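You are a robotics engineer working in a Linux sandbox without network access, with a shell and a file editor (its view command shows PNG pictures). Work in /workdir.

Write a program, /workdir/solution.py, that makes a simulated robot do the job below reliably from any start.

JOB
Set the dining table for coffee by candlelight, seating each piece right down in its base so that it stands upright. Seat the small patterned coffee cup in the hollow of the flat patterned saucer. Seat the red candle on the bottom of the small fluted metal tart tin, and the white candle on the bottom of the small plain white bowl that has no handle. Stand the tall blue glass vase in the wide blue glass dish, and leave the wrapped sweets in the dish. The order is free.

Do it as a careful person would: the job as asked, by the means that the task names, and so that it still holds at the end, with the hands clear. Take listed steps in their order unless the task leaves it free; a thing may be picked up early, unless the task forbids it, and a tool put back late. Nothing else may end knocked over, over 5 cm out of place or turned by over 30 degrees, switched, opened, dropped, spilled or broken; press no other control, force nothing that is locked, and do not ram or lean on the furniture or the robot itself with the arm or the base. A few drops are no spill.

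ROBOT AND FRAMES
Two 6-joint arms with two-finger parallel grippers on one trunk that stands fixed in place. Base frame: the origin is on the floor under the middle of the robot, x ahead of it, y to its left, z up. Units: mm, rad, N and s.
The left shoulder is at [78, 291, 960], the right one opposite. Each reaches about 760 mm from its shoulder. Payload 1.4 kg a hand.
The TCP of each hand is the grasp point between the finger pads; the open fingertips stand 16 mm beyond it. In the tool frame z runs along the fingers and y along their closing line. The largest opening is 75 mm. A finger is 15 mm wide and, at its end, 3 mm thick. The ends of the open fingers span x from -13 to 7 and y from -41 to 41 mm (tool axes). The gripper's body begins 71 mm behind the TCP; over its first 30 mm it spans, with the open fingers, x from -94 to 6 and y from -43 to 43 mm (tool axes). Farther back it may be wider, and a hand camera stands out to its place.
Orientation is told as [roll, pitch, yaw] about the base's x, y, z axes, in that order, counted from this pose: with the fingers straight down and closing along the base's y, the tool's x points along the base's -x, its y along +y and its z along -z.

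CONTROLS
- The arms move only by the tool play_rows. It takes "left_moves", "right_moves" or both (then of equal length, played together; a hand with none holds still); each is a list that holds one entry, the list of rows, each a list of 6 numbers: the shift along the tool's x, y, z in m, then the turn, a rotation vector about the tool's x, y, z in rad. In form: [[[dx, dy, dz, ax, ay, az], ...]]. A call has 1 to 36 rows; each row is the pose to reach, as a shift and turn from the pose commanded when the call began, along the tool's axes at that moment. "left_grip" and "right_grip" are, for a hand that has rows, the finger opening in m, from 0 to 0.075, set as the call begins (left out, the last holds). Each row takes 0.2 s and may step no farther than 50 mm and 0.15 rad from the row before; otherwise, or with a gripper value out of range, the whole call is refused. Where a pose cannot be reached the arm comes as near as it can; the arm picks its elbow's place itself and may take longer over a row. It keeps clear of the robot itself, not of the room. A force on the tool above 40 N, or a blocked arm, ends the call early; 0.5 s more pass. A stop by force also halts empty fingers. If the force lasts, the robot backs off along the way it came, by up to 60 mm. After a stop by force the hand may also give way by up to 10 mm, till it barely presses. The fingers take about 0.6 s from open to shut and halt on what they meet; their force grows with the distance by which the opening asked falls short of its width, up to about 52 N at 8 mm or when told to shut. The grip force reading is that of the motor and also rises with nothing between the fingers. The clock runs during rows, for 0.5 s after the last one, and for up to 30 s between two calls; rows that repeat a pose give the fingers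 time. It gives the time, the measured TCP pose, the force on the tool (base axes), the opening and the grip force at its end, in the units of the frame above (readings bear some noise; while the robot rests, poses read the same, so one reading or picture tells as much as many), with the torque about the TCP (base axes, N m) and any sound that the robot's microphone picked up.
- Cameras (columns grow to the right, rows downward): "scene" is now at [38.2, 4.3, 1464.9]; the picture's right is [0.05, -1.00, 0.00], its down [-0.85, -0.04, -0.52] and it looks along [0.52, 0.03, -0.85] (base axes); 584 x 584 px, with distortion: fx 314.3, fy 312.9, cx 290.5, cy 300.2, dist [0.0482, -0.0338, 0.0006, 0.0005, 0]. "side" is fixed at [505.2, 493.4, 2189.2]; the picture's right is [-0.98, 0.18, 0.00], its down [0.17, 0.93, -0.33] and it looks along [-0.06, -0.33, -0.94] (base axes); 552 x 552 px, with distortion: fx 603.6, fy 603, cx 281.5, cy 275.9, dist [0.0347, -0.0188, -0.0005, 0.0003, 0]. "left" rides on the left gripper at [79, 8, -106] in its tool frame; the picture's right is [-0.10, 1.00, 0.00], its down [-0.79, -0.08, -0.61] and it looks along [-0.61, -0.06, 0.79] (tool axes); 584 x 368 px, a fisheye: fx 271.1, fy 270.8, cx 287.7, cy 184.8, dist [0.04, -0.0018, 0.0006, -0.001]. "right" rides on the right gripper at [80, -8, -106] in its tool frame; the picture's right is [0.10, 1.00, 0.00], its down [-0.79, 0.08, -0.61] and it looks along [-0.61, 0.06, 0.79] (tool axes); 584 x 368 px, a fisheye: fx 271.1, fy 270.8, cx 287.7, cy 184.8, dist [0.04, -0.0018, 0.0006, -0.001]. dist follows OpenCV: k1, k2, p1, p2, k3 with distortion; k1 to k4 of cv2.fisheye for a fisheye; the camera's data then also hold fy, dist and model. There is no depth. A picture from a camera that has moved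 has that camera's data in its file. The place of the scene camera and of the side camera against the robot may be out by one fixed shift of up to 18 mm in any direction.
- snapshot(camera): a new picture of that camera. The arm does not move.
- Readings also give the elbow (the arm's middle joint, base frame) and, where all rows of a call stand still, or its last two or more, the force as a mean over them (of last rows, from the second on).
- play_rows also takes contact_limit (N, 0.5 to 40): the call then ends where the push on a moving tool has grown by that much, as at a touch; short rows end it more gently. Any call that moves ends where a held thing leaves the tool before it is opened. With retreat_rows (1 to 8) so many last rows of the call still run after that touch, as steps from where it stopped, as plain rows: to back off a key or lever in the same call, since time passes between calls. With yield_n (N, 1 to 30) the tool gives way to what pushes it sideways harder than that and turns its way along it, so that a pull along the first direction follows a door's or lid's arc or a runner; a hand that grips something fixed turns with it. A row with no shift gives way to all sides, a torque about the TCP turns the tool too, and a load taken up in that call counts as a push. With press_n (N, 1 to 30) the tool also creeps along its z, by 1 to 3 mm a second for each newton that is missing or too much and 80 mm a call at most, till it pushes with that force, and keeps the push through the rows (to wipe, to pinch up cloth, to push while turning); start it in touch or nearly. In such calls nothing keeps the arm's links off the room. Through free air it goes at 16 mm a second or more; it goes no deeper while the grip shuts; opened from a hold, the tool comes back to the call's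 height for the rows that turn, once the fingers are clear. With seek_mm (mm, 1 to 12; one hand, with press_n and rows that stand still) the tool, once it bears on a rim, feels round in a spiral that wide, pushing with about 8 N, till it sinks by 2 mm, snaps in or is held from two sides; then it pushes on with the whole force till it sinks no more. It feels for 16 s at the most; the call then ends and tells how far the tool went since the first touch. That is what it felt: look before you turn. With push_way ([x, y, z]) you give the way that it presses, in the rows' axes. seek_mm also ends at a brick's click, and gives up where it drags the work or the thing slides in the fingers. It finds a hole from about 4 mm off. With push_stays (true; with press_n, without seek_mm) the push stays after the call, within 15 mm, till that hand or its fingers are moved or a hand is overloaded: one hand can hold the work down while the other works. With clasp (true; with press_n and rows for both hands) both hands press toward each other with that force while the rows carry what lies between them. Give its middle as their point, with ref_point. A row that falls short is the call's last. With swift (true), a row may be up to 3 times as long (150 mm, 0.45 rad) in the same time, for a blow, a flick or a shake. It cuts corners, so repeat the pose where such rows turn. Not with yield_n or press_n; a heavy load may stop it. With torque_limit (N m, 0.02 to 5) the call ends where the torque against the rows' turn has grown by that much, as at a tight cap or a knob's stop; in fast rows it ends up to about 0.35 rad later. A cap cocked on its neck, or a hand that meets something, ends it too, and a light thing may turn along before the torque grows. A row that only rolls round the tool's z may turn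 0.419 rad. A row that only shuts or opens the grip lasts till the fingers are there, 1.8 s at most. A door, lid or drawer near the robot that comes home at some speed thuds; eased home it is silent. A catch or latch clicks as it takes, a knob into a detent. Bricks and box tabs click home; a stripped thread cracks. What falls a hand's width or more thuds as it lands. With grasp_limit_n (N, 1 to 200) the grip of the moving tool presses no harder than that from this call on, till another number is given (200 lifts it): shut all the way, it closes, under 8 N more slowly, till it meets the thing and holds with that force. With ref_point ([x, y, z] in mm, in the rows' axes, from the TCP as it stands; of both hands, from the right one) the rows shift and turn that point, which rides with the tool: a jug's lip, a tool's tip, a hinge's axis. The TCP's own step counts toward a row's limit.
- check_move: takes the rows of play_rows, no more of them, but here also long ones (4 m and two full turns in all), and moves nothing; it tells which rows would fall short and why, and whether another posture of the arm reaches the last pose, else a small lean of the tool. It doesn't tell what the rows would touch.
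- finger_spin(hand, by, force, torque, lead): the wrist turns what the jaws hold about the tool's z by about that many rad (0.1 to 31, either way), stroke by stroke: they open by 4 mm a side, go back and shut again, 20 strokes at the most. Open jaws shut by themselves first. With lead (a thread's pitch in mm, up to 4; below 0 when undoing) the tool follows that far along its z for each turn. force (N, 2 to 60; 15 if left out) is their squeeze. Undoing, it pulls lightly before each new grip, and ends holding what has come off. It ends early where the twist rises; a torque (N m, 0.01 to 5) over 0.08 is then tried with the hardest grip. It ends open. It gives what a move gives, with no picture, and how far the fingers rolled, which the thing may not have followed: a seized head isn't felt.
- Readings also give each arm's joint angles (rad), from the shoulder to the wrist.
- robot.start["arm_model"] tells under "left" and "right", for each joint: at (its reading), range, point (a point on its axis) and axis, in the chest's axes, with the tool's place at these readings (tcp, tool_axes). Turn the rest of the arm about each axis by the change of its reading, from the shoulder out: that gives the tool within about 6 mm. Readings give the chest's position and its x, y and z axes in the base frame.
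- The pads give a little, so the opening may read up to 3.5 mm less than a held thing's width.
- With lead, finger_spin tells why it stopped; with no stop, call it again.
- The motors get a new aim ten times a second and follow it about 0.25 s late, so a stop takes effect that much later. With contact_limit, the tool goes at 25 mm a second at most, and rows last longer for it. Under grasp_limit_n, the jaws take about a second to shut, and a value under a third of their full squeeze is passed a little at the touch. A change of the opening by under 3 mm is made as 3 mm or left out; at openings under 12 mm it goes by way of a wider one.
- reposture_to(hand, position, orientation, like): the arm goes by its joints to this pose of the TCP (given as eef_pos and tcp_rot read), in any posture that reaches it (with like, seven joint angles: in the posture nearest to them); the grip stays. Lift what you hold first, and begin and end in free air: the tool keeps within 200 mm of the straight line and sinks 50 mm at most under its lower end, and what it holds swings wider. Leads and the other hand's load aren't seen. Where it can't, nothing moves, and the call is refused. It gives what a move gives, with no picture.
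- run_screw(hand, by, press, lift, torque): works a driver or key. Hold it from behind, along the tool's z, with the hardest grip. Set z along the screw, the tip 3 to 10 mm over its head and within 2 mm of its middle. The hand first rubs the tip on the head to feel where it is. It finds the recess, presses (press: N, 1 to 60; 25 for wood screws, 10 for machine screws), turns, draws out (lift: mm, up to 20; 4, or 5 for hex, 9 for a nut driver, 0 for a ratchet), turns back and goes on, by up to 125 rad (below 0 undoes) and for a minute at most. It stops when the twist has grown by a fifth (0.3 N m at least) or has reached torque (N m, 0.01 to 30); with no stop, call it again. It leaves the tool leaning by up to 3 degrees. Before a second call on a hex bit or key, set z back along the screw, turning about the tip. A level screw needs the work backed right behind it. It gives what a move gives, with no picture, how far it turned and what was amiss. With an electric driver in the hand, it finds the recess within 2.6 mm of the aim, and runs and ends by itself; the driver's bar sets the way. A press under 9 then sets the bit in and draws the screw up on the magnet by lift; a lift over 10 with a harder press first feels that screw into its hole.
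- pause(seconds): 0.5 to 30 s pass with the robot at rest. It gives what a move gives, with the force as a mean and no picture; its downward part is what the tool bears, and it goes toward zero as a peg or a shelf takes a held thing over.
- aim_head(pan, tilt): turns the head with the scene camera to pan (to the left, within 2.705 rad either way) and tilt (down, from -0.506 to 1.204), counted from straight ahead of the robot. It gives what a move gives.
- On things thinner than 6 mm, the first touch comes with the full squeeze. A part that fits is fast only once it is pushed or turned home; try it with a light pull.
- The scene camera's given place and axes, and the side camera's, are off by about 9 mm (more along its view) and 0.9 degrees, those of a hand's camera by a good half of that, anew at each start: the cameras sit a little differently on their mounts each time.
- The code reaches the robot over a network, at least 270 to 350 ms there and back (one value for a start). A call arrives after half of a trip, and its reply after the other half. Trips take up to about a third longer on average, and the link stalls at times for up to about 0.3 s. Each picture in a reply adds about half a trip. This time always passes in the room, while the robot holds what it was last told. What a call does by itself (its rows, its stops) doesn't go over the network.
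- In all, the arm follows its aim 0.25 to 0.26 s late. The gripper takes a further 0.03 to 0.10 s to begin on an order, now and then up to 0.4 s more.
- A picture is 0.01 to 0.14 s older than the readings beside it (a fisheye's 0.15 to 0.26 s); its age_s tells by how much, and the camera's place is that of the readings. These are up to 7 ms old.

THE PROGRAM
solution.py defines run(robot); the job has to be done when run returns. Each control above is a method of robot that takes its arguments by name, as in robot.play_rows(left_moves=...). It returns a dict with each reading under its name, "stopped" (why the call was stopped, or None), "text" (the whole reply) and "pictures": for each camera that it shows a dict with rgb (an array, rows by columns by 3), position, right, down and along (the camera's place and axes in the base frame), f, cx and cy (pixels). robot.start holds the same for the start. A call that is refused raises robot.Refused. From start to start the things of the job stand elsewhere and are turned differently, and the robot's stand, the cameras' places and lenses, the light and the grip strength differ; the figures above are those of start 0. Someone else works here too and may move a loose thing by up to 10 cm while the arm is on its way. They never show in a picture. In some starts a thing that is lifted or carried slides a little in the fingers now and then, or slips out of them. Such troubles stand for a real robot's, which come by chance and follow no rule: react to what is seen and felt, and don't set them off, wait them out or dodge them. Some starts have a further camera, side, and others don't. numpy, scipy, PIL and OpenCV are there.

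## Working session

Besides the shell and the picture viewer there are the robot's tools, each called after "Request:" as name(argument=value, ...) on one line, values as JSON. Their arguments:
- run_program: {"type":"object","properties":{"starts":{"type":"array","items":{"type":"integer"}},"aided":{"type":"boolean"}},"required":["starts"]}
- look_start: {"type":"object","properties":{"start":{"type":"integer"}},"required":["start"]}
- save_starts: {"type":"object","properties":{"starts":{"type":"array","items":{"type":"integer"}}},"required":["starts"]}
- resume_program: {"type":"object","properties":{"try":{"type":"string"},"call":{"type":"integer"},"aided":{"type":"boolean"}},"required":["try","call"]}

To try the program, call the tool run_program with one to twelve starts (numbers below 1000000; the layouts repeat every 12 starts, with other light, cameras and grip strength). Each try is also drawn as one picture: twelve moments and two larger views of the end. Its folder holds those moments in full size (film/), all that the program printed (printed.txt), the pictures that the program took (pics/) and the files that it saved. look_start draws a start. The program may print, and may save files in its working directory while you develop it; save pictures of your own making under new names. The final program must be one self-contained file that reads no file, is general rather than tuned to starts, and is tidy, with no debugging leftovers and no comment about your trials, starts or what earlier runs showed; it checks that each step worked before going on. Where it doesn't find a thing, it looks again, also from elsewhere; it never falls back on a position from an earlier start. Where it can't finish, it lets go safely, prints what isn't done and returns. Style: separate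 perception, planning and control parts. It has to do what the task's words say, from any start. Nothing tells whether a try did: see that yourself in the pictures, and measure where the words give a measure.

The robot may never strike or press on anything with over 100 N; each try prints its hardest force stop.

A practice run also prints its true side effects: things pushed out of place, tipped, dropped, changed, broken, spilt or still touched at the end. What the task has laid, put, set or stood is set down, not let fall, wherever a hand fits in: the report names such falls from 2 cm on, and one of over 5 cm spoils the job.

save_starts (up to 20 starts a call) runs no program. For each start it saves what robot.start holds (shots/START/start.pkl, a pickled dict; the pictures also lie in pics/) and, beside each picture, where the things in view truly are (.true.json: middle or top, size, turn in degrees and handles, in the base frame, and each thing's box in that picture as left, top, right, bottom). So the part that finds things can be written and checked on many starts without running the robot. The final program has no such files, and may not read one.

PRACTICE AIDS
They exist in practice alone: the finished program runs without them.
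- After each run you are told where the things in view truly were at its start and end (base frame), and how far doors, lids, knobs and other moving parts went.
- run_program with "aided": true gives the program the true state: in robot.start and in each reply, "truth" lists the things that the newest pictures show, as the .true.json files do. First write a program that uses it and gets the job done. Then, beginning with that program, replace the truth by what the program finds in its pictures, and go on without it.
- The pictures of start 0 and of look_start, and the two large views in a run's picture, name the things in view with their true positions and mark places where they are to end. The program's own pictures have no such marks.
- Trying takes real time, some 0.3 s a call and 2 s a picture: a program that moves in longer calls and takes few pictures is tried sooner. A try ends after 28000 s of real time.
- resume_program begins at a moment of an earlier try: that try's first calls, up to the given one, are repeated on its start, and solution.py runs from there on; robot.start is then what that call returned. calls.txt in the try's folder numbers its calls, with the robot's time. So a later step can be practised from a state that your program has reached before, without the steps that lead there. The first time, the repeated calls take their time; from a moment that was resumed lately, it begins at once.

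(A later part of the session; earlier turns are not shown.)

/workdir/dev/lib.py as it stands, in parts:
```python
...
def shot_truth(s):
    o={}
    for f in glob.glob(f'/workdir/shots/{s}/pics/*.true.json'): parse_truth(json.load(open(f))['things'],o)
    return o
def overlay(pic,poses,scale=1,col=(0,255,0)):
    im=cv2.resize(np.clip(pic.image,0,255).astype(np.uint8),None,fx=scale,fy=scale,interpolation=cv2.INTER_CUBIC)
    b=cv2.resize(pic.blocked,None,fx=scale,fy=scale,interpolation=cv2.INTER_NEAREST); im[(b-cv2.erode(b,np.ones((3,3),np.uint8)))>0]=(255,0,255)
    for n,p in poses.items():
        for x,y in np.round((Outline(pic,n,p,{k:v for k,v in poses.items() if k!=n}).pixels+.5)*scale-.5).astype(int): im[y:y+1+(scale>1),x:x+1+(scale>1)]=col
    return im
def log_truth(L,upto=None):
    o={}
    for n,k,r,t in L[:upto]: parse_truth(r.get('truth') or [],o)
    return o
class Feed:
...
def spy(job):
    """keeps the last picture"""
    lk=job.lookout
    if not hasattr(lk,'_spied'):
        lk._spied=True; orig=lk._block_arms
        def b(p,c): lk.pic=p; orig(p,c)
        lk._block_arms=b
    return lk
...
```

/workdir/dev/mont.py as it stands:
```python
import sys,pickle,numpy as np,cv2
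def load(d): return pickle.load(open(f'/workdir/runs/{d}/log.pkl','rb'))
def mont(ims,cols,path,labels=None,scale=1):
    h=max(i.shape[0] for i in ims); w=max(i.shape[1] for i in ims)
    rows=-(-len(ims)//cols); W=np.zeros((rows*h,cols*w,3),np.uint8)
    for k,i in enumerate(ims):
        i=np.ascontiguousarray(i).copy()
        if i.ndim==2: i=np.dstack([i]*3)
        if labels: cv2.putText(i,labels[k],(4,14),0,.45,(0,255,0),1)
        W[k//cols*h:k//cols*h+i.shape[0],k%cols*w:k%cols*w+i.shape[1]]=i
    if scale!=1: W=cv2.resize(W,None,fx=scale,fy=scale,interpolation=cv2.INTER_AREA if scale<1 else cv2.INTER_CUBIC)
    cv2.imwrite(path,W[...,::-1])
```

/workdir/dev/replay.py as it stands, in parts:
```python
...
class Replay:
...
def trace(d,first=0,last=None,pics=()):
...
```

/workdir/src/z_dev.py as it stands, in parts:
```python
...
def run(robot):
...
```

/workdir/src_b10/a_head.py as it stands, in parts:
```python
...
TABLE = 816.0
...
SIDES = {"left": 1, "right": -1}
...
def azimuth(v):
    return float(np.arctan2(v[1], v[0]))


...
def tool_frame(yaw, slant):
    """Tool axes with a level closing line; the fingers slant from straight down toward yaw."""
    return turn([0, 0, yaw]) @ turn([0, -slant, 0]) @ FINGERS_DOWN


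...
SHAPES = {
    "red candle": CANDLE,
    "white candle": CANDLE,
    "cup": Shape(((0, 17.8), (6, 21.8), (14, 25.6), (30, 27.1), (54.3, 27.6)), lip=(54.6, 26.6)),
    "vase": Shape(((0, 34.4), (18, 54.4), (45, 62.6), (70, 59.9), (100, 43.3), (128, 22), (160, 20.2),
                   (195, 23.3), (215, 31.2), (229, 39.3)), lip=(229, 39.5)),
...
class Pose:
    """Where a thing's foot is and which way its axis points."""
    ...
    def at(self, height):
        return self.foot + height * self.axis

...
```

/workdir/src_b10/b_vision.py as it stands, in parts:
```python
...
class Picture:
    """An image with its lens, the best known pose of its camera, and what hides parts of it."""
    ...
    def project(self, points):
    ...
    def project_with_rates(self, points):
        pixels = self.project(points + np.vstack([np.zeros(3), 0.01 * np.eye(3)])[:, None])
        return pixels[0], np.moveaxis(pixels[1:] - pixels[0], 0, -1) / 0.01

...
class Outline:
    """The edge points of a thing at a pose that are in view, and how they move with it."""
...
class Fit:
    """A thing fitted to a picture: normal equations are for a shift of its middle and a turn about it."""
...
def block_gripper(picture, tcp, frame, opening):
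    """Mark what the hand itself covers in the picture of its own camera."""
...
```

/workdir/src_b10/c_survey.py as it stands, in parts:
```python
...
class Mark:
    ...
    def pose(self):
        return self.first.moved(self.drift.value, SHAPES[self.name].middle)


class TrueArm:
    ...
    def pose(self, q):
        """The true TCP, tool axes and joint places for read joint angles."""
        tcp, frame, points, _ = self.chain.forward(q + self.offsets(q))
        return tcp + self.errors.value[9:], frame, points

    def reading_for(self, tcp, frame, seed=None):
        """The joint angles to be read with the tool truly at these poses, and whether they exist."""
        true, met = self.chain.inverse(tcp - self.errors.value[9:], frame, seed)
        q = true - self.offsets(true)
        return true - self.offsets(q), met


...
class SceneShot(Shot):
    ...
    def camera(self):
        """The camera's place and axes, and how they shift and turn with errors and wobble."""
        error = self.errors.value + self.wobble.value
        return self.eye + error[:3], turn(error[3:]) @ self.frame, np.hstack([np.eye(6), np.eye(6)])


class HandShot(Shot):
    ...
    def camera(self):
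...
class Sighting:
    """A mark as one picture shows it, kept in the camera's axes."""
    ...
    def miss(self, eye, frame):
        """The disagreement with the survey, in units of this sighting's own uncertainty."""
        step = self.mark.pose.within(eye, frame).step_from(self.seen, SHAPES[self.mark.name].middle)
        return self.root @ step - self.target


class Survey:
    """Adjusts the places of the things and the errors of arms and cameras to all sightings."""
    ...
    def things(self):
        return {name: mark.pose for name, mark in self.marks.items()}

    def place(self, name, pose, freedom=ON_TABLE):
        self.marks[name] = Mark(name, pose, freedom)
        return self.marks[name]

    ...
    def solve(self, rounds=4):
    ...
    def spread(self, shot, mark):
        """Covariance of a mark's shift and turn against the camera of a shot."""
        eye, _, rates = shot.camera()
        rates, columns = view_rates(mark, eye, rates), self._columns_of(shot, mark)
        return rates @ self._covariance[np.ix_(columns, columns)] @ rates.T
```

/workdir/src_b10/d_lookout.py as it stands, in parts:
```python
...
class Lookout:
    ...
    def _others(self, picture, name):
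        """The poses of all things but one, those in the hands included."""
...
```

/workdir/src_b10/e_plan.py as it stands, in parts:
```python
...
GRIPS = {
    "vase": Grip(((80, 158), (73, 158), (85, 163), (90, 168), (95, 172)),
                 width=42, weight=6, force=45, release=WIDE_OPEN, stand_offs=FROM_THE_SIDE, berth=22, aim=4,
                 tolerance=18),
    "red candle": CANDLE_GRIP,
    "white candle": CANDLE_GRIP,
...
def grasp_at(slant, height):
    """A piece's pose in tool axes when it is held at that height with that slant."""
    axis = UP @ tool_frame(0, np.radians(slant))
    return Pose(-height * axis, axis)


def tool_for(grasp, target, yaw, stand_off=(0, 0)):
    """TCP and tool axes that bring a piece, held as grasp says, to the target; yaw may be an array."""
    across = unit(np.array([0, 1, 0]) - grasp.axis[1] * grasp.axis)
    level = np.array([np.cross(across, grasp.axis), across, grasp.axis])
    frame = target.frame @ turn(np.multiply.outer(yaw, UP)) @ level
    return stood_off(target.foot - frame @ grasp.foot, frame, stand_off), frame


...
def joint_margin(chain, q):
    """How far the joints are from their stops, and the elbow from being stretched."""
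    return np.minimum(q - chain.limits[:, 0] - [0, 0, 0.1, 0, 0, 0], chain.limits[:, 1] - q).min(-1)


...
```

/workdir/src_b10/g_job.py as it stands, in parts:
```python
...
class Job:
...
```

Request:
run_program(starts=[26,27,29,30,31,32,33,34], aided=true)

```text
start 26: the program ran to its end; ended at 237 s after 120 calls; force stops 0; side effects: none; picture: runs/010_start26/film.png
truly, at the start (base frame, mm): votive candle middle [543.0, -413.0, 839.0], turned -40.0 degrees; grounds cup top [622.0, -275.0, 825.0], turned 88.0 degrees; coffee cup middle [459.0, -129.0, 843.0], turned 2.0 degrees; coffee saucer top [456.0, -283.0, 822.0], turned 96.0 degrees; votive candle middle [465.0, 460.0, 839.0], turned -31.0 degrees; tart tin top [536.0, 344.0, 820.0], turned 96.0 degrees; blue glass vase middle [612.0, 498.0, 931.0], turned 50.0 degrees; blue dish top [723.0, 39.0, 822.0], turned 90.0 degrees; coffee saucer middle [456.0, -283.0, 825.0], turned 96.0 degrees; tart tin middle [536.0, 344.0, 830.0], turned 96.0 degrees; wrapped sweet middle [663.0, 73.0, 829.0], turned -120.0 degrees; grounds cup middle [622.0, -275.0, 835.0], turned 88.0 degrees; wrapped sweet middle [694.0, 102.0, 829.0], turned -155.0 degrees
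truly, at the end (base frame, mm): votive candle middle [622.0, -275.0, 848.0], turned -25.0 degrees; grounds cup top [622.0, -275.0, 825.0], turned 88.0 degrees; coffee cup middle [466.0, -287.0, 849.0], turned -19.0 degrees; coffee saucer top [456.0, -283.0, 822.0], turned 96.0 degrees; votive candle middle [538.0, 342.0, 843.0], turned -48.0 degrees; tart tin top [537.0, 343.0, 820.0], turned 95.0 degrees; blue glass vase middle [726.0, 37.0, 937.0], turned 0.0 degrees; blue dish top [723.0, 39.0, 822.0], turned 90.0 degrees; coffee saucer middle [456.0, -283.0, 825.0], turned 96.0 degrees; tart tin middle [537.0, 343.0, 829.0], turned 95.0 degrees
The vase is seated in the dish.
The red candle is seated in the tin.
The white candle is seated in the bowl.
The cup is seated in the saucer.
calls 121 cpu 35 real 513

start 27: the program ran to its end; ended at 305 s after 147 calls; force stops 0; side effects: none; picture: runs/010_start27/film.png
truly, at the start (base frame, mm): votive candle middle [501.0, -536.0, 839.0], turned 66.0 degrees; grounds cup top [641.0, -306.0, 825.0], turned -15.0 degrees; coffee cup middle [485.0, -276.0, 843.0], turned 4.0 degrees; coffee saucer top [423.0, -403.0, 822.0], turned -85.0 degrees; votive candle middle [486.0, 419.0, 839.0], turned 127.0 degrees; tart tin top [495.0, 218.0, 820.0], turned 58.0 degrees; blue glass vase middle [691.0, 270.0, 931.0], turned 61.0 degrees; blue dish top [772.0, -60.0, 822.0], turned -180.0 degrees; tart tin middle [495.0, 218.0, 830.0], turned 58.0 degrees; coffee saucer middle [423.0, -403.0, 825.0], turned -85.0 degrees; grounds cup middle [641.0, -306.0, 835.0], turned -15.0 degrees
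truly, at the end (base frame, mm): votive candle middle [640.0, -304.0, 848.0], turned 104.0 degrees; grounds cup top [641.0, -306.0, 825.0], turned -15.0 degrees; coffee cup middle [435.0, -406.0, 849.0], turned -16.0 degrees; coffee saucer top [423.0, -403.0, 822.0], turned -85.0 degrees; votive candle middle [496.0, 218.0, 843.0], turned 95.0 degrees; tart tin top [495.0, 218.0, 820.0], turned 58.0 degrees; blue glass vase middle [769.0, -56.0, 937.0], turned 59.0 degrees; blue dish top [772.0, -60.0, 822.0], turned -180.0 degrees; coffee saucer middle [423.0, -403.0, 825.0], turned -85.0 degrees; tart tin middle [495.0, 218.0, 829.0], turned 58.0 degrees
[5] vase: no hand can take it to its base
[6] vase: no hand can take it to its base
The vase is seated in the dish.
The red candle is seated in the tin.
The white candle is seated in the bowl.
The cup is seated in the saucer.
calls 148 cpu 51 real 960

start 29: the program ran to its end; ended at 216 s after 114 calls; force stops 0; side effects: none; picture: runs/010_start29/film.png
truly, at the start (base frame, mm): votive candle middle [595.0, -465.0, 839.0], turned -177.0 degrees; grounds cup top [737.0, -300.0, 825.0], turned -167.0 degrees; coffee cup middle [467.0, -277.0, 843.0], turned 11.0 degrees; coffee saucer top [484.0, -395.0, 822.0], turned 177.0 degrees; votive candle middle [482.0, 389.0, 839.0], turned -22.0 degrees; tart tin top [491.0, 208.0, 820.0], turned 92.0 degrees; blue glass vase middle [689.0, 229.0, 931.0], turned -153.0 degrees; blue dish top [640.0, -50.0, 822.0], turned -90.0 degrees; tart tin middle [491.0, 208.0, 830.0], turned 92.0 degrees; coffee saucer middle [484.0, -395.0, 825.0], turned 177.0 degrees; wrapped sweet middle [584.0, -10.0, 829.0], turned -126.0 degrees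; wrapped sweet middle [571.0, -48.0, 829.0], turned -92.0 degrees; wrapped sweet middle [616.0, 15.0, 829.0], turned -160.0 degrees; blue glass dish middle [640.0, -50.0, 846.0], turned -90.0 degrees
truly, at the end (base frame, mm): votive candle middle [738.0, -300.0, 848.0], turned 179.0 degrees; grounds cup top [737.0, -300.0, 825.0], turned -167.0 degrees; coffee cup middle [495.0, -397.0, 849.0], turned -4.0 degrees; coffee saucer top [484.0, -395.0, 822.0], turned 177.0 degrees; votive candle middle [491.0, 205.0, 843.0], turned -46.0 degrees; tart tin top [491.0, 206.0, 820.0], turned 91.0 degrees; blue glass vase middle [640.0, -48.0, 937.0], turned -179.0 degrees; blue dish top [640.0, -50.0, 822.0], turned -90.0 degrees; coffee saucer middle [484.0, -395.0, 825.0], turned 177.0 degrees; tart tin middle [491.0, 206.0, 829.0], turned 91.0 degrees
The vase is seated in the dish.
The red candle is seated in the tin.
The white candle is seated in the bowl.
The cup is seated in the saucer.
calls 115 cpu 34 real 500

start 30: the program ran to its end; ended at 225 s after 115 calls; force stops 0; side effects: none; picture: runs/010_start30/film.png
truly, at the start (base frame, mm): votive candle middle [474.0, -526.0, 839.0], turned -148.0 degrees; grounds cup top [701.0, -262.0, 825.0], turned 113.0 degrees; coffee cup middle [470.0, -160.0, 843.0], turned -90.0 degrees; coffee saucer top [540.0, -331.0, 822.0], turned -79.0 degrees; votive candle middle [583.0, 487.0, 839.0], turned -55.0 degrees; tart tin top [506.0, 361.0, 820.0], turned -115.0 degrees; blue glass vase middle [723.0, 318.0, 931.0], turned -166.0 degrees; blue dish top [640.0, 50.0, 822.0], turned -90.0 degrees; coffee saucer middle [540.0, -331.0, 825.0], turned -79.0 degrees; wrapped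 sweet middle [571.0, 52.0, 829.0], turned -92.0 degrees; wrapped sweet middle [584.0, 90.0, 829.0], turned -126.0 degrees; tart tin middle [506.0, 361.0, 830.0], turned -115.0 degrees; wrapped sweet middle [616.0, 115.0, 829.0], turned -160.0 degrees; blue glass dish middle [640.0, 50.0, 846.0], turned -90.0 degrees
truly, at the end (base frame, mm): votive candle middle [702.0, -261.0, 848.0], turned -116.0 degrees; grounds cup top [701.0, -262.0, 825.0], turned 113.0 degrees; coffee cup middle [532.0, -335.0, 849.0], turned -156.0 degrees; coffee saucer top [540.0, -331.0, 822.0], turned -79.0 degrees; votive candle middle [506.0, 360.0, 843.0], turned -68.0 degrees; tart tin top [507.0, 360.0, 820.0], turned -115.0 degrees; blue glass vase middle [643.0, 45.0, 937.0], turned 168.0 degrees; blue dish top [640.0, 50.0, 822.0], turned -90.0 degrees; tart tin middle [507.0, 360.0, 829.0], turned -115.0 degrees; coffee saucer middle [540.0, -331.0, 825.0], turned -79.0 degrees
The vase is seated in the dish.
The red candle is seated in the tin.
The white candle is seated in the bowl.
The cup is seated in the saucer.
calls 116 cpu 32 real 496

start 31: the program ran to its end; ended at 239 s after 120 calls; force stops 0; side effects: none; picture: runs/010_start31/film.png
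truly, at the start (base frame, mm): votive candle middle [538.0, -423.0, 839.0], turned -6.0 degrees; grounds cup top [721.0, -204.0, 825.0], turned -126.0 degrees; coffee cup middle [470.0, -160.0, 843.0], turned -90.0 degrees; coffee saucer top [457.0, -304.0, 822.0], turned -125.0 degrees; votive candle middle [488.0, 385.0, 839.0], turned 1.0 degrees; tart tin top [470.0, 300.0, 820.0], turned -90.0 degrees; blue glass vase middle [657.0, 398.0, 931.0], turned 142.0 degrees; blue dish top [640.0, 50.0, 822.0], turned -90.0 degrees; coffee saucer middle [457.0, -304.0, 825.0], turned -125.0 degrees; tart tin middle [470.0, 300.0, 830.0], turned -90.0 degrees; wrapped sweet middle [571.0, 52.0, 829.0], turned -92.0 degrees; wrapped sweet middle [584.0, 91.0, 829.0], turned -126.0 degrees; wrapped sweet middle [616.0, 115.0, 829.0], turned -160.0 degrees; blue glass dish middle [640.0, 50.0, 846.0], turned -90.0 degrees
truly, at the end (base frame, mm): votive candle middle [719.0, -204.0, 848.0], turned 17.0 degrees; grounds cup top [721.0, -204.0, 825.0], turned -126.0 degrees; coffee cup middle [449.0, -309.0, 849.0], turned -155.0 degrees; coffee saucer top [457.0, -304.0, 822.0], turned -125.0 degrees; votive candle middle [473.0, 297.0, 843.0], turned -21.0 degrees; tart tin top [472.0, 299.0, 820.0], turned -92.0 degrees; blue glass vase middle [651.0, 49.0, 937.0], turned 100.0 degrees; blue dish top [640.0, 50.0, 822.0], turned -90.0 degrees; coffee saucer middle [457.0, -304.0, 825.0], turned -125.0 degrees; tart tin middle [472.0, 299.0, 829.0], turned -92.0 degrees
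[39] red candle: it has been moved
The vase is seated in the dish.
The red candle is seated in the tin.
The white candle is seated in the bowl.
The cup is seated in the saucer.
calls 121 cpu 36 real 550

start 32: the program ran to its end; ended at 244 s after 102 calls; force stops 0; side effects: none; picture: runs/010_start32/film.png
truly, at the start (base frame, mm): votive candle middle [581.0, -442.0, 839.0], turned 15.0 degrees; grounds cup top [656.0, -345.0, 825.0], turned 93.0 degrees; coffee cup middle [558.0, -229.0, 843.0], turned 177.0 degrees; coffee saucer top [513.0, -339.0, 822.0], turned 87.0 degrees; votive candle middle [590.0, 445.0, 839.0], turned 63.0 degrees; tart tin top [509.0, 283.0, 820.0], turned -85.0 degrees; blue glass vase middle [735.0, 389.0, 931.0], turned 72.0 degrees; blue dish top [690.0, 0.0, 822.0], turned -90.0 degrees; coffee saucer middle [513.0, -339.0, 825.0], turned 87.0 degrees; tart tin middle [509.0, 283.0, 830.0], turned -85.0 degrees; wrapped sweet middle [621.0, 2.0, 829.0], turned -92.0 degrees; wrapped sweet middle [634.0, 40.0, 829.0], turned -126.0 degrees
truly, at the end (base frame, mm): votive candle middle [658.0, -345.0, 848.0], turned 28.0 degrees; grounds cup top [656.0, -345.0, 825.0], turned 93.0 degrees; coffee cup middle [504.0, -337.0, 849.0], turned 163.0 degrees; coffee saucer top [513.0, -339.0, 822.0], turned 87.0 degrees; votive candle middle [590.0, 445.0, 839.0], turned 63.0 degrees; tart tin top [509.0, 283.0, 820.0], turned -85.0 degrees; blue glass vase middle [735.0, 389.0, 931.0], turned 72.0 degrees; blue dish top [690.0, 0.0, 822.0], turned -90.0 degrees; coffee saucer middle [513.0, -339.0, 825.0], turned 87.0 degrees; tart tin middle [509.0, 283.0, 830.0], turned -85.0 degrees
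[8] vase: it is no longer where it was
[12] vase: it is no longer where it was
[16] red candle: it has been moved
[20] red candle: it has been moved
[77] vase: it has been moved
[85] vase: it is no longer where it was
[89] red candle: it has been moved
[93] red candle: it has been moved
[97] vase: it has been moved
[101] red candle: it has been moved
The vase is NOT seated in the dish.
The red candle is NOT seated in the tin.
The white candle is seated in the bowl.
The cup is seated in the saucer.
calls 103 cpu 50 real 526

start 33: the program ran to its end; ended at 231 s after 118 calls; force stops 0; side effects: none; picture: runs/010_start33/film.png
truly, at the start (base frame, mm): votive candle middle [501.0, -493.0, 839.0], turned -130.0 degrees; grounds cup top [742.0, -268.0, 825.0], turned 97.0 degrees; coffee cup middle [494.0, -180.0, 843.0], turned -7.0 degrees; coffee saucer top [592.0, -304.0, 822.0], turned 91.0 degrees; votive candle middle [492.0, 391.0, 839.0], turned 9.0 degrees; tart tin top [459.0, 314.0, 820.0], turned 177.0 degrees; blue glass vase middle [626.0, 378.0, 931.0], turned -55.0 degrees; blue dish top [640.0, 50.0, 822.0], turned -90.0 degrees; tart tin middle [459.0, 314.0, 830.0], turned 177.0 degrees; wrapped sweet middle [571.0, 52.0, 829.0], turned -92.0 degrees; wrapped sweet middle [584.0, 90.0, 829.0], turned -126.0 degrees; wrapped sweet middle [616.0, 115.0, 829.0], turned -160.0 degrees; blue glass dish middle [640.0, 50.0, 846.0], turned -90.0 degrees; wrapped sweet middle [675.0, 110.0, 829.0], turned 150.0 degrees; coffee saucer middle [592.0, -304.0, 825.0], turned 91.0 degrees; wrapped sweet middle [669.0, -13.0, 829.0], turned 25.0 degrees
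truly, at the end (base frame, mm): votive candle middle [740.0, -268.0, 848.0], turned -103.0 degrees; grounds cup top [742.0, -268.0, 825.0], turned 97.0 degrees; coffee cup middle [604.0, -308.0, 849.0], turned -23.0 degrees; coffee saucer top [592.0, -304.0, 822.0], turned 91.0 degrees; votive candle middle [462.0, 313.0, 843.0], turned -12.0 degrees; tart tin top [460.0, 314.0, 820.0], turned 177.0 degrees; blue glass vase middle [631.0, 46.0, 937.0], turned -99.0 degrees; blue dish top [640.0, 50.0, 822.0], turned -90.0 degrees; tart tin middle [460.0, 314.0, 829.0], turned 177.0 degrees
The vase is seated in the dish.
The red candle is seated in the tin.
The white candle is seated in the bowl.
The cup is seated in the saucer.
calls 119 cpu 34 real 516

start 34: the program ran to its end; ended at 235 s after 119 calls; force stops 0; side effects: none; picture: runs/010_start34/film.png
truly, at the start (base frame, mm): votive candle middle [566.0, -474.0, 839.0], turned 109.0 degrees; grounds cup top [657.0, -230.0, 825.0], turned 179.0 degrees; coffee cup middle [470.0, -160.0, 843.0], turned -90.0 degrees; coffee saucer top [439.0, -285.0, 822.0], turned -123.0 degrees; votive candle middle [477.0, 386.0, 839.0], turned -46.0 degrees; tart tin top [480.0, 293.0, 820.0], turned 70.0 degrees; blue glass vase middle [633.0, 380.0, 931.0], turned 32.0 degrees; blue dish top [640.0, 50.0, 822.0], turned -90.0 degrees; coffee saucer middle [439.0, -285.0, 825.0], turned -123.0 degrees; tart tin middle [480.0, 293.0, 830.0], turned 70.0 degrees; wrapped sweet middle [571.0, 52.0, 829.0], turned -92.0 degrees; wrapped sweet middle [584.0, 90.0, 829.0], turned -126.0 degrees; wrapped sweet middle [616.0, 115.0, 829.0], turned -160.0 degrees; blue glass dish middle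 [640.0, 50.0, 846.0], turned -90.0 degrees
truly, at the end (base frame, mm): votive candle middle [657.0, -229.0, 848.0], turned 136.0 degrees; grounds cup top [657.0, -230.0, 825.0], turned 179.0 degrees; coffee cup middle [432.0, -293.0, 849.0], turned -139.0 degrees; coffee saucer top [439.0, -285.0, 822.0], turned -123.0 degrees; votive candle middle [481.0, 292.0, 843.0], turned -78.0 degrees; tart tin top [480.0, 293.0, 820.0], turned 70.0 degrees; blue glass vase middle [647.0, 54.0, 937.0], turned -5.0 degrees; blue dish top [640.0, 50.0, 822.0], turned -90.0 degrees; coffee saucer middle [439.0, -285.0, 825.0], turned -123.0 degrees; tart tin middle [480.0, 293.0, 829.0], turned 70.0 degrees
[10] vase: it has been moved
The vase is seated in the dish.
The red candle is seated in the tin.
The white candle is seated in the bowl.
The cup is seated in the saucer.
calls 120 cpu 34 real 720
```

```bash
cd /workdir/dev; python3 replay.py 010_start32 0 20 4 6 8 12 16 19 2>&1 | cut -c1-200
```

```text
2 l  to[ 240.  480. 1030.] err[ 2.1  1.6 -0.2] w75.2 F[-2. -3. -3.]
3 look s Dbcrstvw 
4 l  to[ 390.  300. 1000.] err[ 1.2 -1.   0.3] w75.2 F[-3.  0. -2.]
5 look l Dbrt 
6 l  to[ 501.  374. 1004.] err[-1.9  1.  -6. ] w75.2 F[-3. -2. -0.]
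7 look l  vase[688.3 405.7 816. ] 
vase: it is no longer where it was
8 l  to[ 240.  480. 1030.] err[-1.6 -2.4  0.3] w75.2 F[-2. -3. -3.]
9 look s Dbcrstvw 
10 l  to[ 500.  375. 1004.] err[-0.6  0.3 -0.4] w75.2 F[-4.  1.  3.]
11 look l  vase[687.4 406.3 816. ] 
vase: it is no longer where it was
12 l  to[ 240.  480. 1030.] err[1.4 1.4 0.1] w75.2 F[ 0. -1. -0.]
13 look s Dbcrstvw 
14 l  to[509. 448. 930.] err[2.8 2.2 3.5] w75.2 F[-7. -2. -2.]
15 look l Drv red [563.2 422.4 816. ] 
red candle: it has been moved
16 l  to[ 240.  480. 1030.] err[-1.8 -1.4  0.1] w75.2 F[ 1. -1. -1.]
17 look s Dbcrstvw 
18 l  to[497. 443. 930.] err[-0.8 -1.3 -0.1] w75.2 F[-9. -3. -3.]
19 look l Dr red [565. 421. 816.] 
red candle: it has been moved
20 l  to[ 240.  480. 1030.] err[-0.2 -0.1 -0.3] w75.2 F[4. 4. 2.]
end
```

View /workdir/view/a.png

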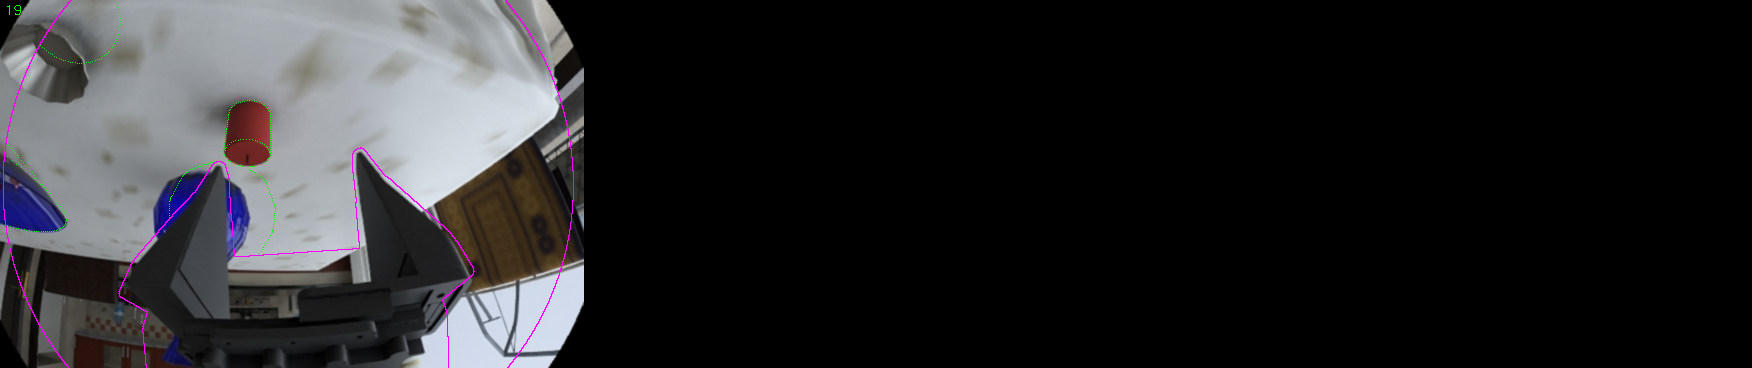

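```bash
cd /workdir/dev; cat > t21.py <<'E'
from replay import *
import io,contextlib
def show(d,idx):
    L=load(d); T=log_truth(L,idx[0]+1)
    for i in idx:
        with contextlib.redirect_stdout(io.StringIO()): job=trace(d,1000,i)
        print(i,{n[:4]:list((p.foot-T[n])[:2].round().astype(int).tolist()) for n,p in job.survey.things.items() if n in T},job.survey.scene_errors.value[:3],np.degrees(job.survey.scene_errors.value[3:]))
        for a in job.arms.values(): print('  ',a.side,np.degrees(a.true.errors.value[:9]),a.true.errors.value[9:])
show(sys.argv[1],[int(v) for v in sys.argv[2:]])
E
python3 t21.py 010_start32 3 5 7; python3 replay.py 010_start32 100 16 3 5 7 9 15 >/dev/null
```

```text
3 {'red ': [-37, 6], 'whit': [-15, -1], 'cup': [-21, 4], 'vase': [-36, 9], 'tin': [-33, 5], 'bowl': [-18, 2], 'sauc': [-21, -4], 'dish': [-27, 7]} [ 1.1 -0.8 -5.7] [ 0.2  0.  -0. ]
   left [0. 0. 0. 0. 0. 0. 0. 0. 0.] [0. 0. 0.]
   right [0. 0. 0. 0. 0. 0. 0. 0. 0.] [0. 0. 0.]
5 {'red ': [-47, 12], 'whit': [-16, 4], 'cup': [-25, 11], 'vase': [-47, 17], 'tin': [-43, 13], 'bowl': [-19, 9], 'sauc': [-23, 2], 'dish': [-33, 15]} [-5.5  7.  -5.7] [-0.1 -0.   0.3]
   left [ 1.7  0.6 -0.   5.6  3.7 -0.9  0.1 -0.   0.2] [ 0.5 -0.6  2.2]
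   right [0. 0. 0. 0. 0. 0. 0. 0. 0.] [0. 0. 0.]
7 {'red ': [-47, 12], 'whit': [-16, 4], 'cup': [-25, 11], 'vase': [-47, 17], 'tin': [-43, 13], 'bowl': [-19, 9], 'sauc': [-23, 2], 'dish': [-33, 15]} [-5.6  7.  -5.7] [-0.1 -0.   0.3]
   left [ 1.8  0.7 -0.   5.6  3.7 -0.9  0.1 -0.   0.2] [ 0.5 -0.6  2.2]
   right [0. 0. 0. 0. 0. 0. 0. 0. 0.] [0. 0. 0.]
```

View /workdir/view/a.png

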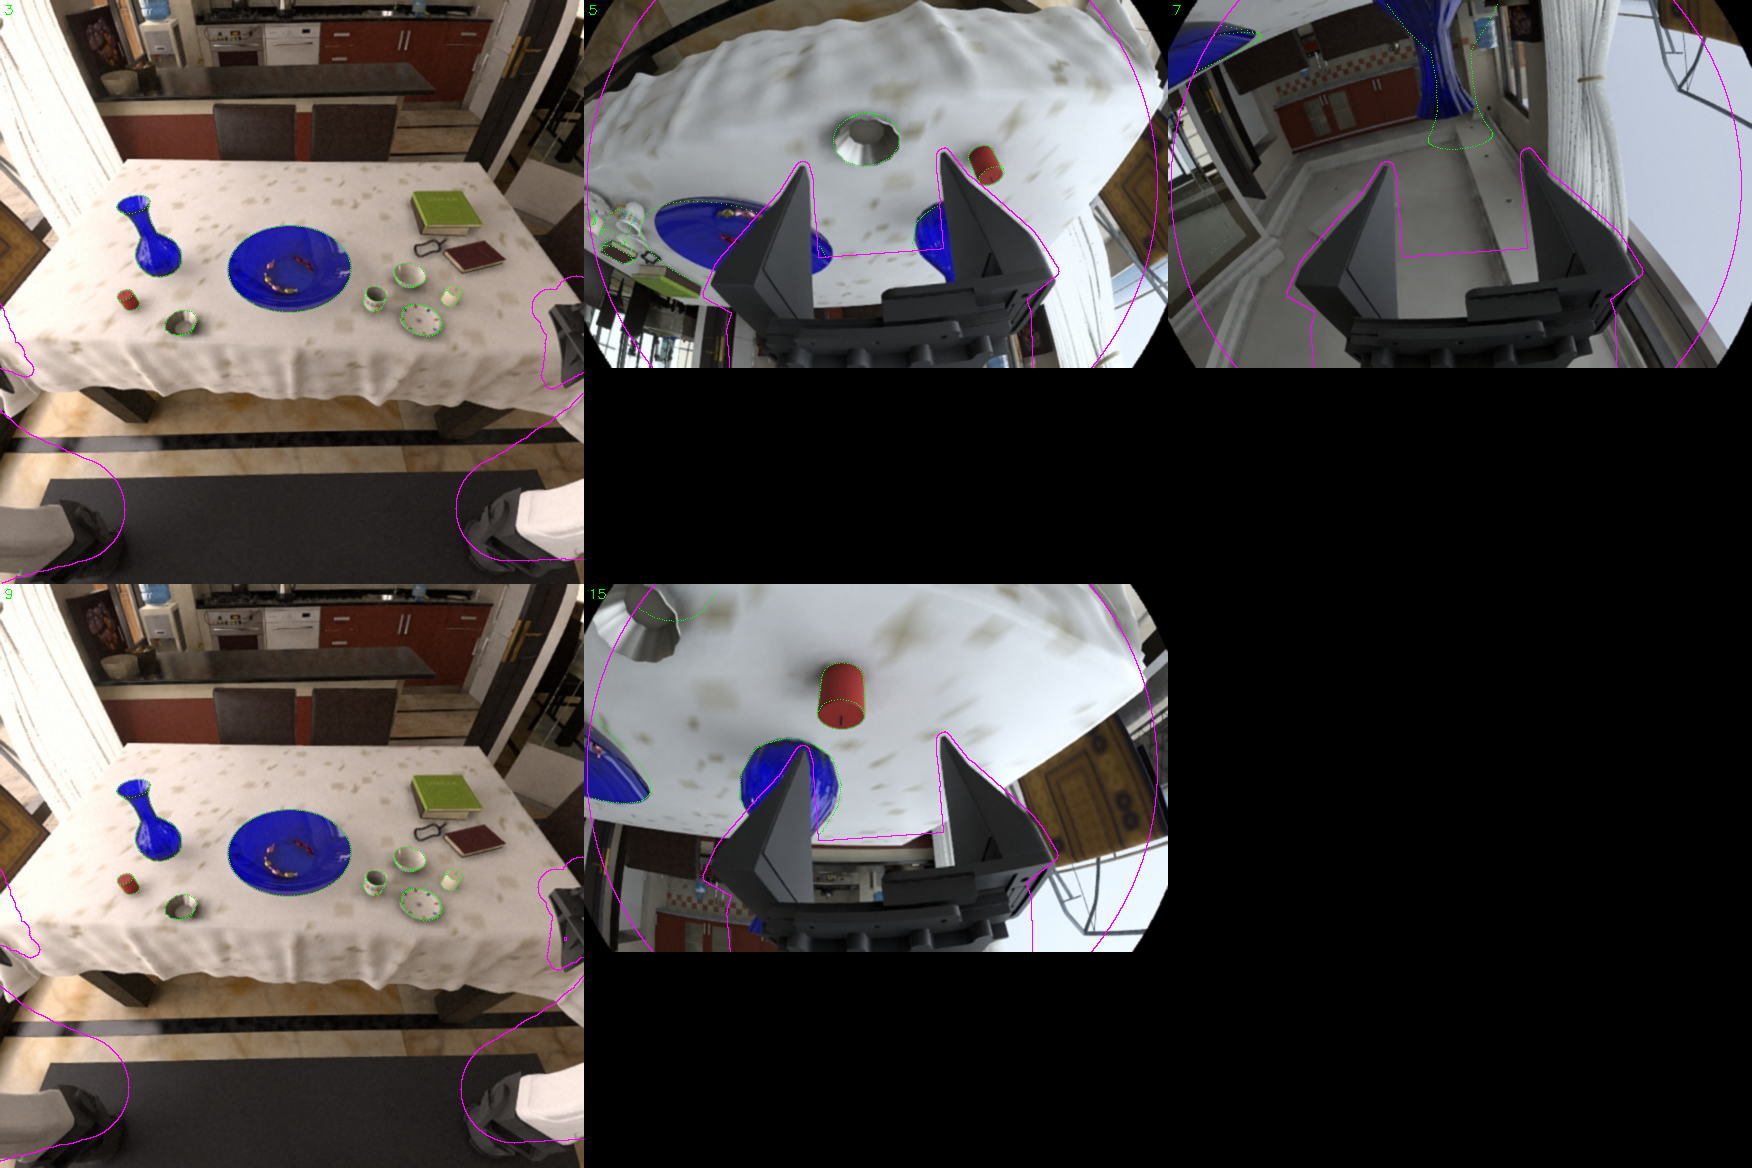

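```bash
cd /workdir/dev; cat > t22.py <<'E'
from lib import *
from itertools import combinations
L=load('010_start32'); job=Job(Feed(L)); arms=job.arms
data={c:L[0][2]['pictures'][c] for c in ('left','right')}; data['scene']=L[3][2]['pictures']['scene']
def synth(pic,name,pose,others):
    o=Outline(pic,name,pose,others)
    if len(o)<12 or o.share<.35: return None
    r=np.c_[o.rates,np.cross(o.points-pose.at(SHAPES[name].middle),o.rates)]; w=.5*min(1,40/len(o))
    return Fit(pose,1,o.share,w*r.T@r,np.zeros(6))
def shot_at(arm,sv,pose):
    q,met=arm.true.reading_for(*pose)
    if not met or joint_margin(arm.chain,q)<.1: return None
    sh=HandShot(arm.true,q,1); p=Picture(data[arm.side]); p.eye,p.frame,_=sh.camera(); block_gripper(p,*pose,75)
    for n,m in sv.marks.items():
        f=synth(p,n,m.pose,{k:v for k,v in sv.things.items() if k!=n})
        if f: sh.sightings.append(Sighting(m,f,p))
    return sh
C=[(x,y,z,yaw,sl) for x in (330,430) for y in (130,300,470) for z in (940,1080) for yaw in (-.4,.3) for sl in (.25,.55,.85)]+[(390,300,1000,0,.3)]
res={}
for s in (0,3,5,8):
    T=shot_truth(s)
    for side in ('left','right'):
        arm=arms[side]; sg=SIDES[side]; sv=Survey()
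        for n in SHAPES: sv.place(n,Pose(np.r_[T[n][:2],TABLE]))
        p=Picture(data['scene']); sc=SceneShot(sv.scene_errors,p,1)
        sc.sightings=[Sighting(m,synth(p,n,m.pose,{}),p) for n,m in sv.marks.items()]
        tests=[]
        for n in (['vase','red candle'] if sg>0 else ['cup','white candle']):
            g=grasp_at(*GRIPS[n].holds[0 if n=='vase' else 3]); po=tool_for(g,sv.things[n],azimuth(sv.things[n].foot-arm.chain.pivot),GRIPS[n].stand_offs[0])
            tests.append((HandShot(arm.true,arm.true.reading_for(*po)[0],1),sv.marks[n]))
        shots={c:shot_at(arm,sv,(np.array([c[0],c[1]*sg,c[2]],float),tool_frame(c[3]*sg,c[4]))) for c in C}
        def ev(cs):
            sv.shots=[sc]+[shots[c] for c in cs]+[t[0] for t in tests]; sv.solve(1)
            return np.mean([np.sqrt(np.linalg.eigvalsh(sv.spread(*t)[:3,:3]).max()) for t in tests])
        res[s,side]=(shots,ev,sv,sc,tests)
        ok=[c for c in C if shots[c]]
        one={c:ev([c]) for c in ok}
        rng=np.random.default_rng(0); pairs=list(combinations(C,2)); pairs=[pairs[i] for i in rng.permutation(len(pairs))[:500]]
        res[s,side]=({c:(one[c],len(shots[c].sightings)) for c in ok},{pr:ev(pr) for pr in pairs if shots[pr[0]] and shots[pr[1]]})
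R=list(res.values())
one=sorted((np.mean([r[0][c][0] for r in R]),np.mean([r[0][c][1] for r in R]),min(r[0][c][1] for r in R),c) for c in C if all(c in r[0] for r in R))
for x in one[:8]+[o for o in one if o[3]==C[-1]]: print('%.1f n%.1f min%d'%x[:3],x[3])
two=sorted((np.mean([r[1][c] for r in R]),c) for c in R[0][1] if all(c in r[1] for r in R))
for x in two[:14]: print('%.1f'%x[0],x[1],[min(r[0][c][1] for r in R) for c in x[1]])
E
time python3 t22.py
```

```text
4.9 n4.0 min3 (430, 470, 940, 0.3, 0.55)
4.9 n4.4 min3 (430, 300, 940, 0.3, 0.55)
5.0 n3.6 min2 (430, 300, 940, 0.3, 0.25)
5.0 n7.2 min6 (430, 300, 940, -0.4, 0.55)
5.1 n6.2 min5 (430, 300, 940, -0.4, 0.25)
5.3 n3.9 min2 (430, 470, 940, 0.3, 0.85)
5.3 n3.9 min3 (430, 470, 940, 0.3, 0.25)
5.4 n7.0 min6 (430, 300, 1080, -0.4, 0.55)
5.6 n5.6 min4 (390, 300, 1000, 0, 0.3)
2.9 ((430, 300, 940, -0.4, 0.85), (430, 470, 940, 0.3, 0.25)) [6, 3]
2.9 ((330, 130, 940, -0.4, 0.85), (430, 470, 940, -0.4, 0.55)) [6, 6]
2.9 ((330, 470, 940, 0.3, 0.85), (430, 130, 940, 0.3, 0.25)) [4, 4]
3.0 ((330, 300, 940, 0.3, 0.85), (430, 470, 940, 0.3, 0.25)) [4, 3]
3.0 ((430, 130, 940, -0.4, 0.55), (430, 470, 940, 0.3, 0.85)) [5, 2]
3.0 ((330, 130, 940, -0.4, 0.85), (430, 470, 940, 0.3, 0.55)) [6, 3]
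3.0 ((430, 130, 940, 0.3, 0.25), (430, 300, 940, -0.4, 0.85)) [4, 6]
3.0 ((330, 300, 940, -0.4, 0.85), (430, 470, 940, 0.3, 0.55)) [7, 3]
3.0 ((430, 130, 1080, -0.4, 0.85), (430, 470, 940, 0.3, 0.25)) [4, 3]
3.0 ((330, 300, 940, -0.4, 0.85), (430, 470, 940, 0.3, 0.25)) [7, 3]
3.0 ((430, 300, 940, 0.3, 0.85), (430, 470, 940, -0.4, 0.85)) [4, 7]
3.0 ((330, 130, 940, -0.4, 0.55), (430, 470, 940, -0.4, 0.55)) [5, 6]
3.0 ((430, 130, 940, -0.4, 0.55), (430, 470, 940, 0.3, 0.25)) [5, 3]
3.0 ((430, 130, 940, -0.4, 0.55), (430, 300, 940, -0.4, 0.85)) [5, 6]
real	0m25.108s
user	0m24.674s
sys	0m0.353s
```

```bash
cd /workdir/dev; cat > t23.py <<'E'
from replay import *
import io,contextlib
d,i=sys.argv[1],int(sys.argv[2]); L=load(d); R=Replay(L); R.stop=i; job=Job(R); lk=spy(job); ims=[]
ot=lk._track
def tr(p,shot,m):
    f=ot(p,shot,m)
    if R.i==i:
        o=Outline(p,m.name,m.pose,lk._others(p,m.name))
        sp=lk.survey.spread(shot,m); _,r=p.project_with_rates(m.pose.foot[None]); dbt=np.sqrt(np.linalg.eigvalsh(r[0]@sp[:3,:3]@r[0].T).max())
        if len(o)>=12: print(m.name[:4],'n%d sh%.2f doubt%.0f'%(len(o),o.share,dbt),f and '%.2f d%s'%(f.score,p.project(f.pose.foot)-p.project(m.pose.foot)),end=' | ')
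        if m.name=='red candle': ims.append(overlay(p,lk.survey.things,2)[150:600])
    return f
lk._track=tr
oa=lk._adjust
def ad(p,s,rounds=4):
    oa(p,s,rounds)
    if R.i==i: print('\n miss',[(x.mark.name[:4],round(float(np.linalg.norm(x.miss(p.eye,p.frame))),1)) for x in s.sightings])
lk._adjust=ad
try: job.run()
except End: pass
mont(ims[:1]+[overlay(lk.pic,lk.survey.things,2)[150:600]],1,'../view/a.png')
E
python3 t23.py 010_start32 5
```

```text
 miss []
red  n72 sh0.97 doubt26 0.77 d[-0.1  1.8] | cup n60 sh1.00 doubt22 None | vase n33 sh0.15 doubt23 None | tin n110 sh1.00 doubt27 0.34 d[4.7 3.2] | bowl n49 sh0.84 doubt22 0.39 d[3.5 7.9] | sauc n13 sh0.12 doubt22 None | dish n83 sh0.53 doubt23 None | 
 miss [('red ', 3.4), ('tin', 2.8), ('bowl', 2.8)]
red  n70 sh0.95 doubt0 0.75 d[0.1 0.2] | cup n60 sh1.00 doubt1 None | vase n32 sh0.15 doubt1 None | tin n108 sh1.00 doubt1 0.34 d[ 0.6 -0.2] | bowl n48 sh0.83 doubt1 0.39 d[0.3 0.1] | sauc n25 sh0.23 doubt1 None | dish n80 sh0.51 doubt1 0.38 d[-0.1  1. ] | 
 miss [('red ', 3.0), ('tin', 2.3), ('bowl', 1.8), ('dish', 1.2)]
```

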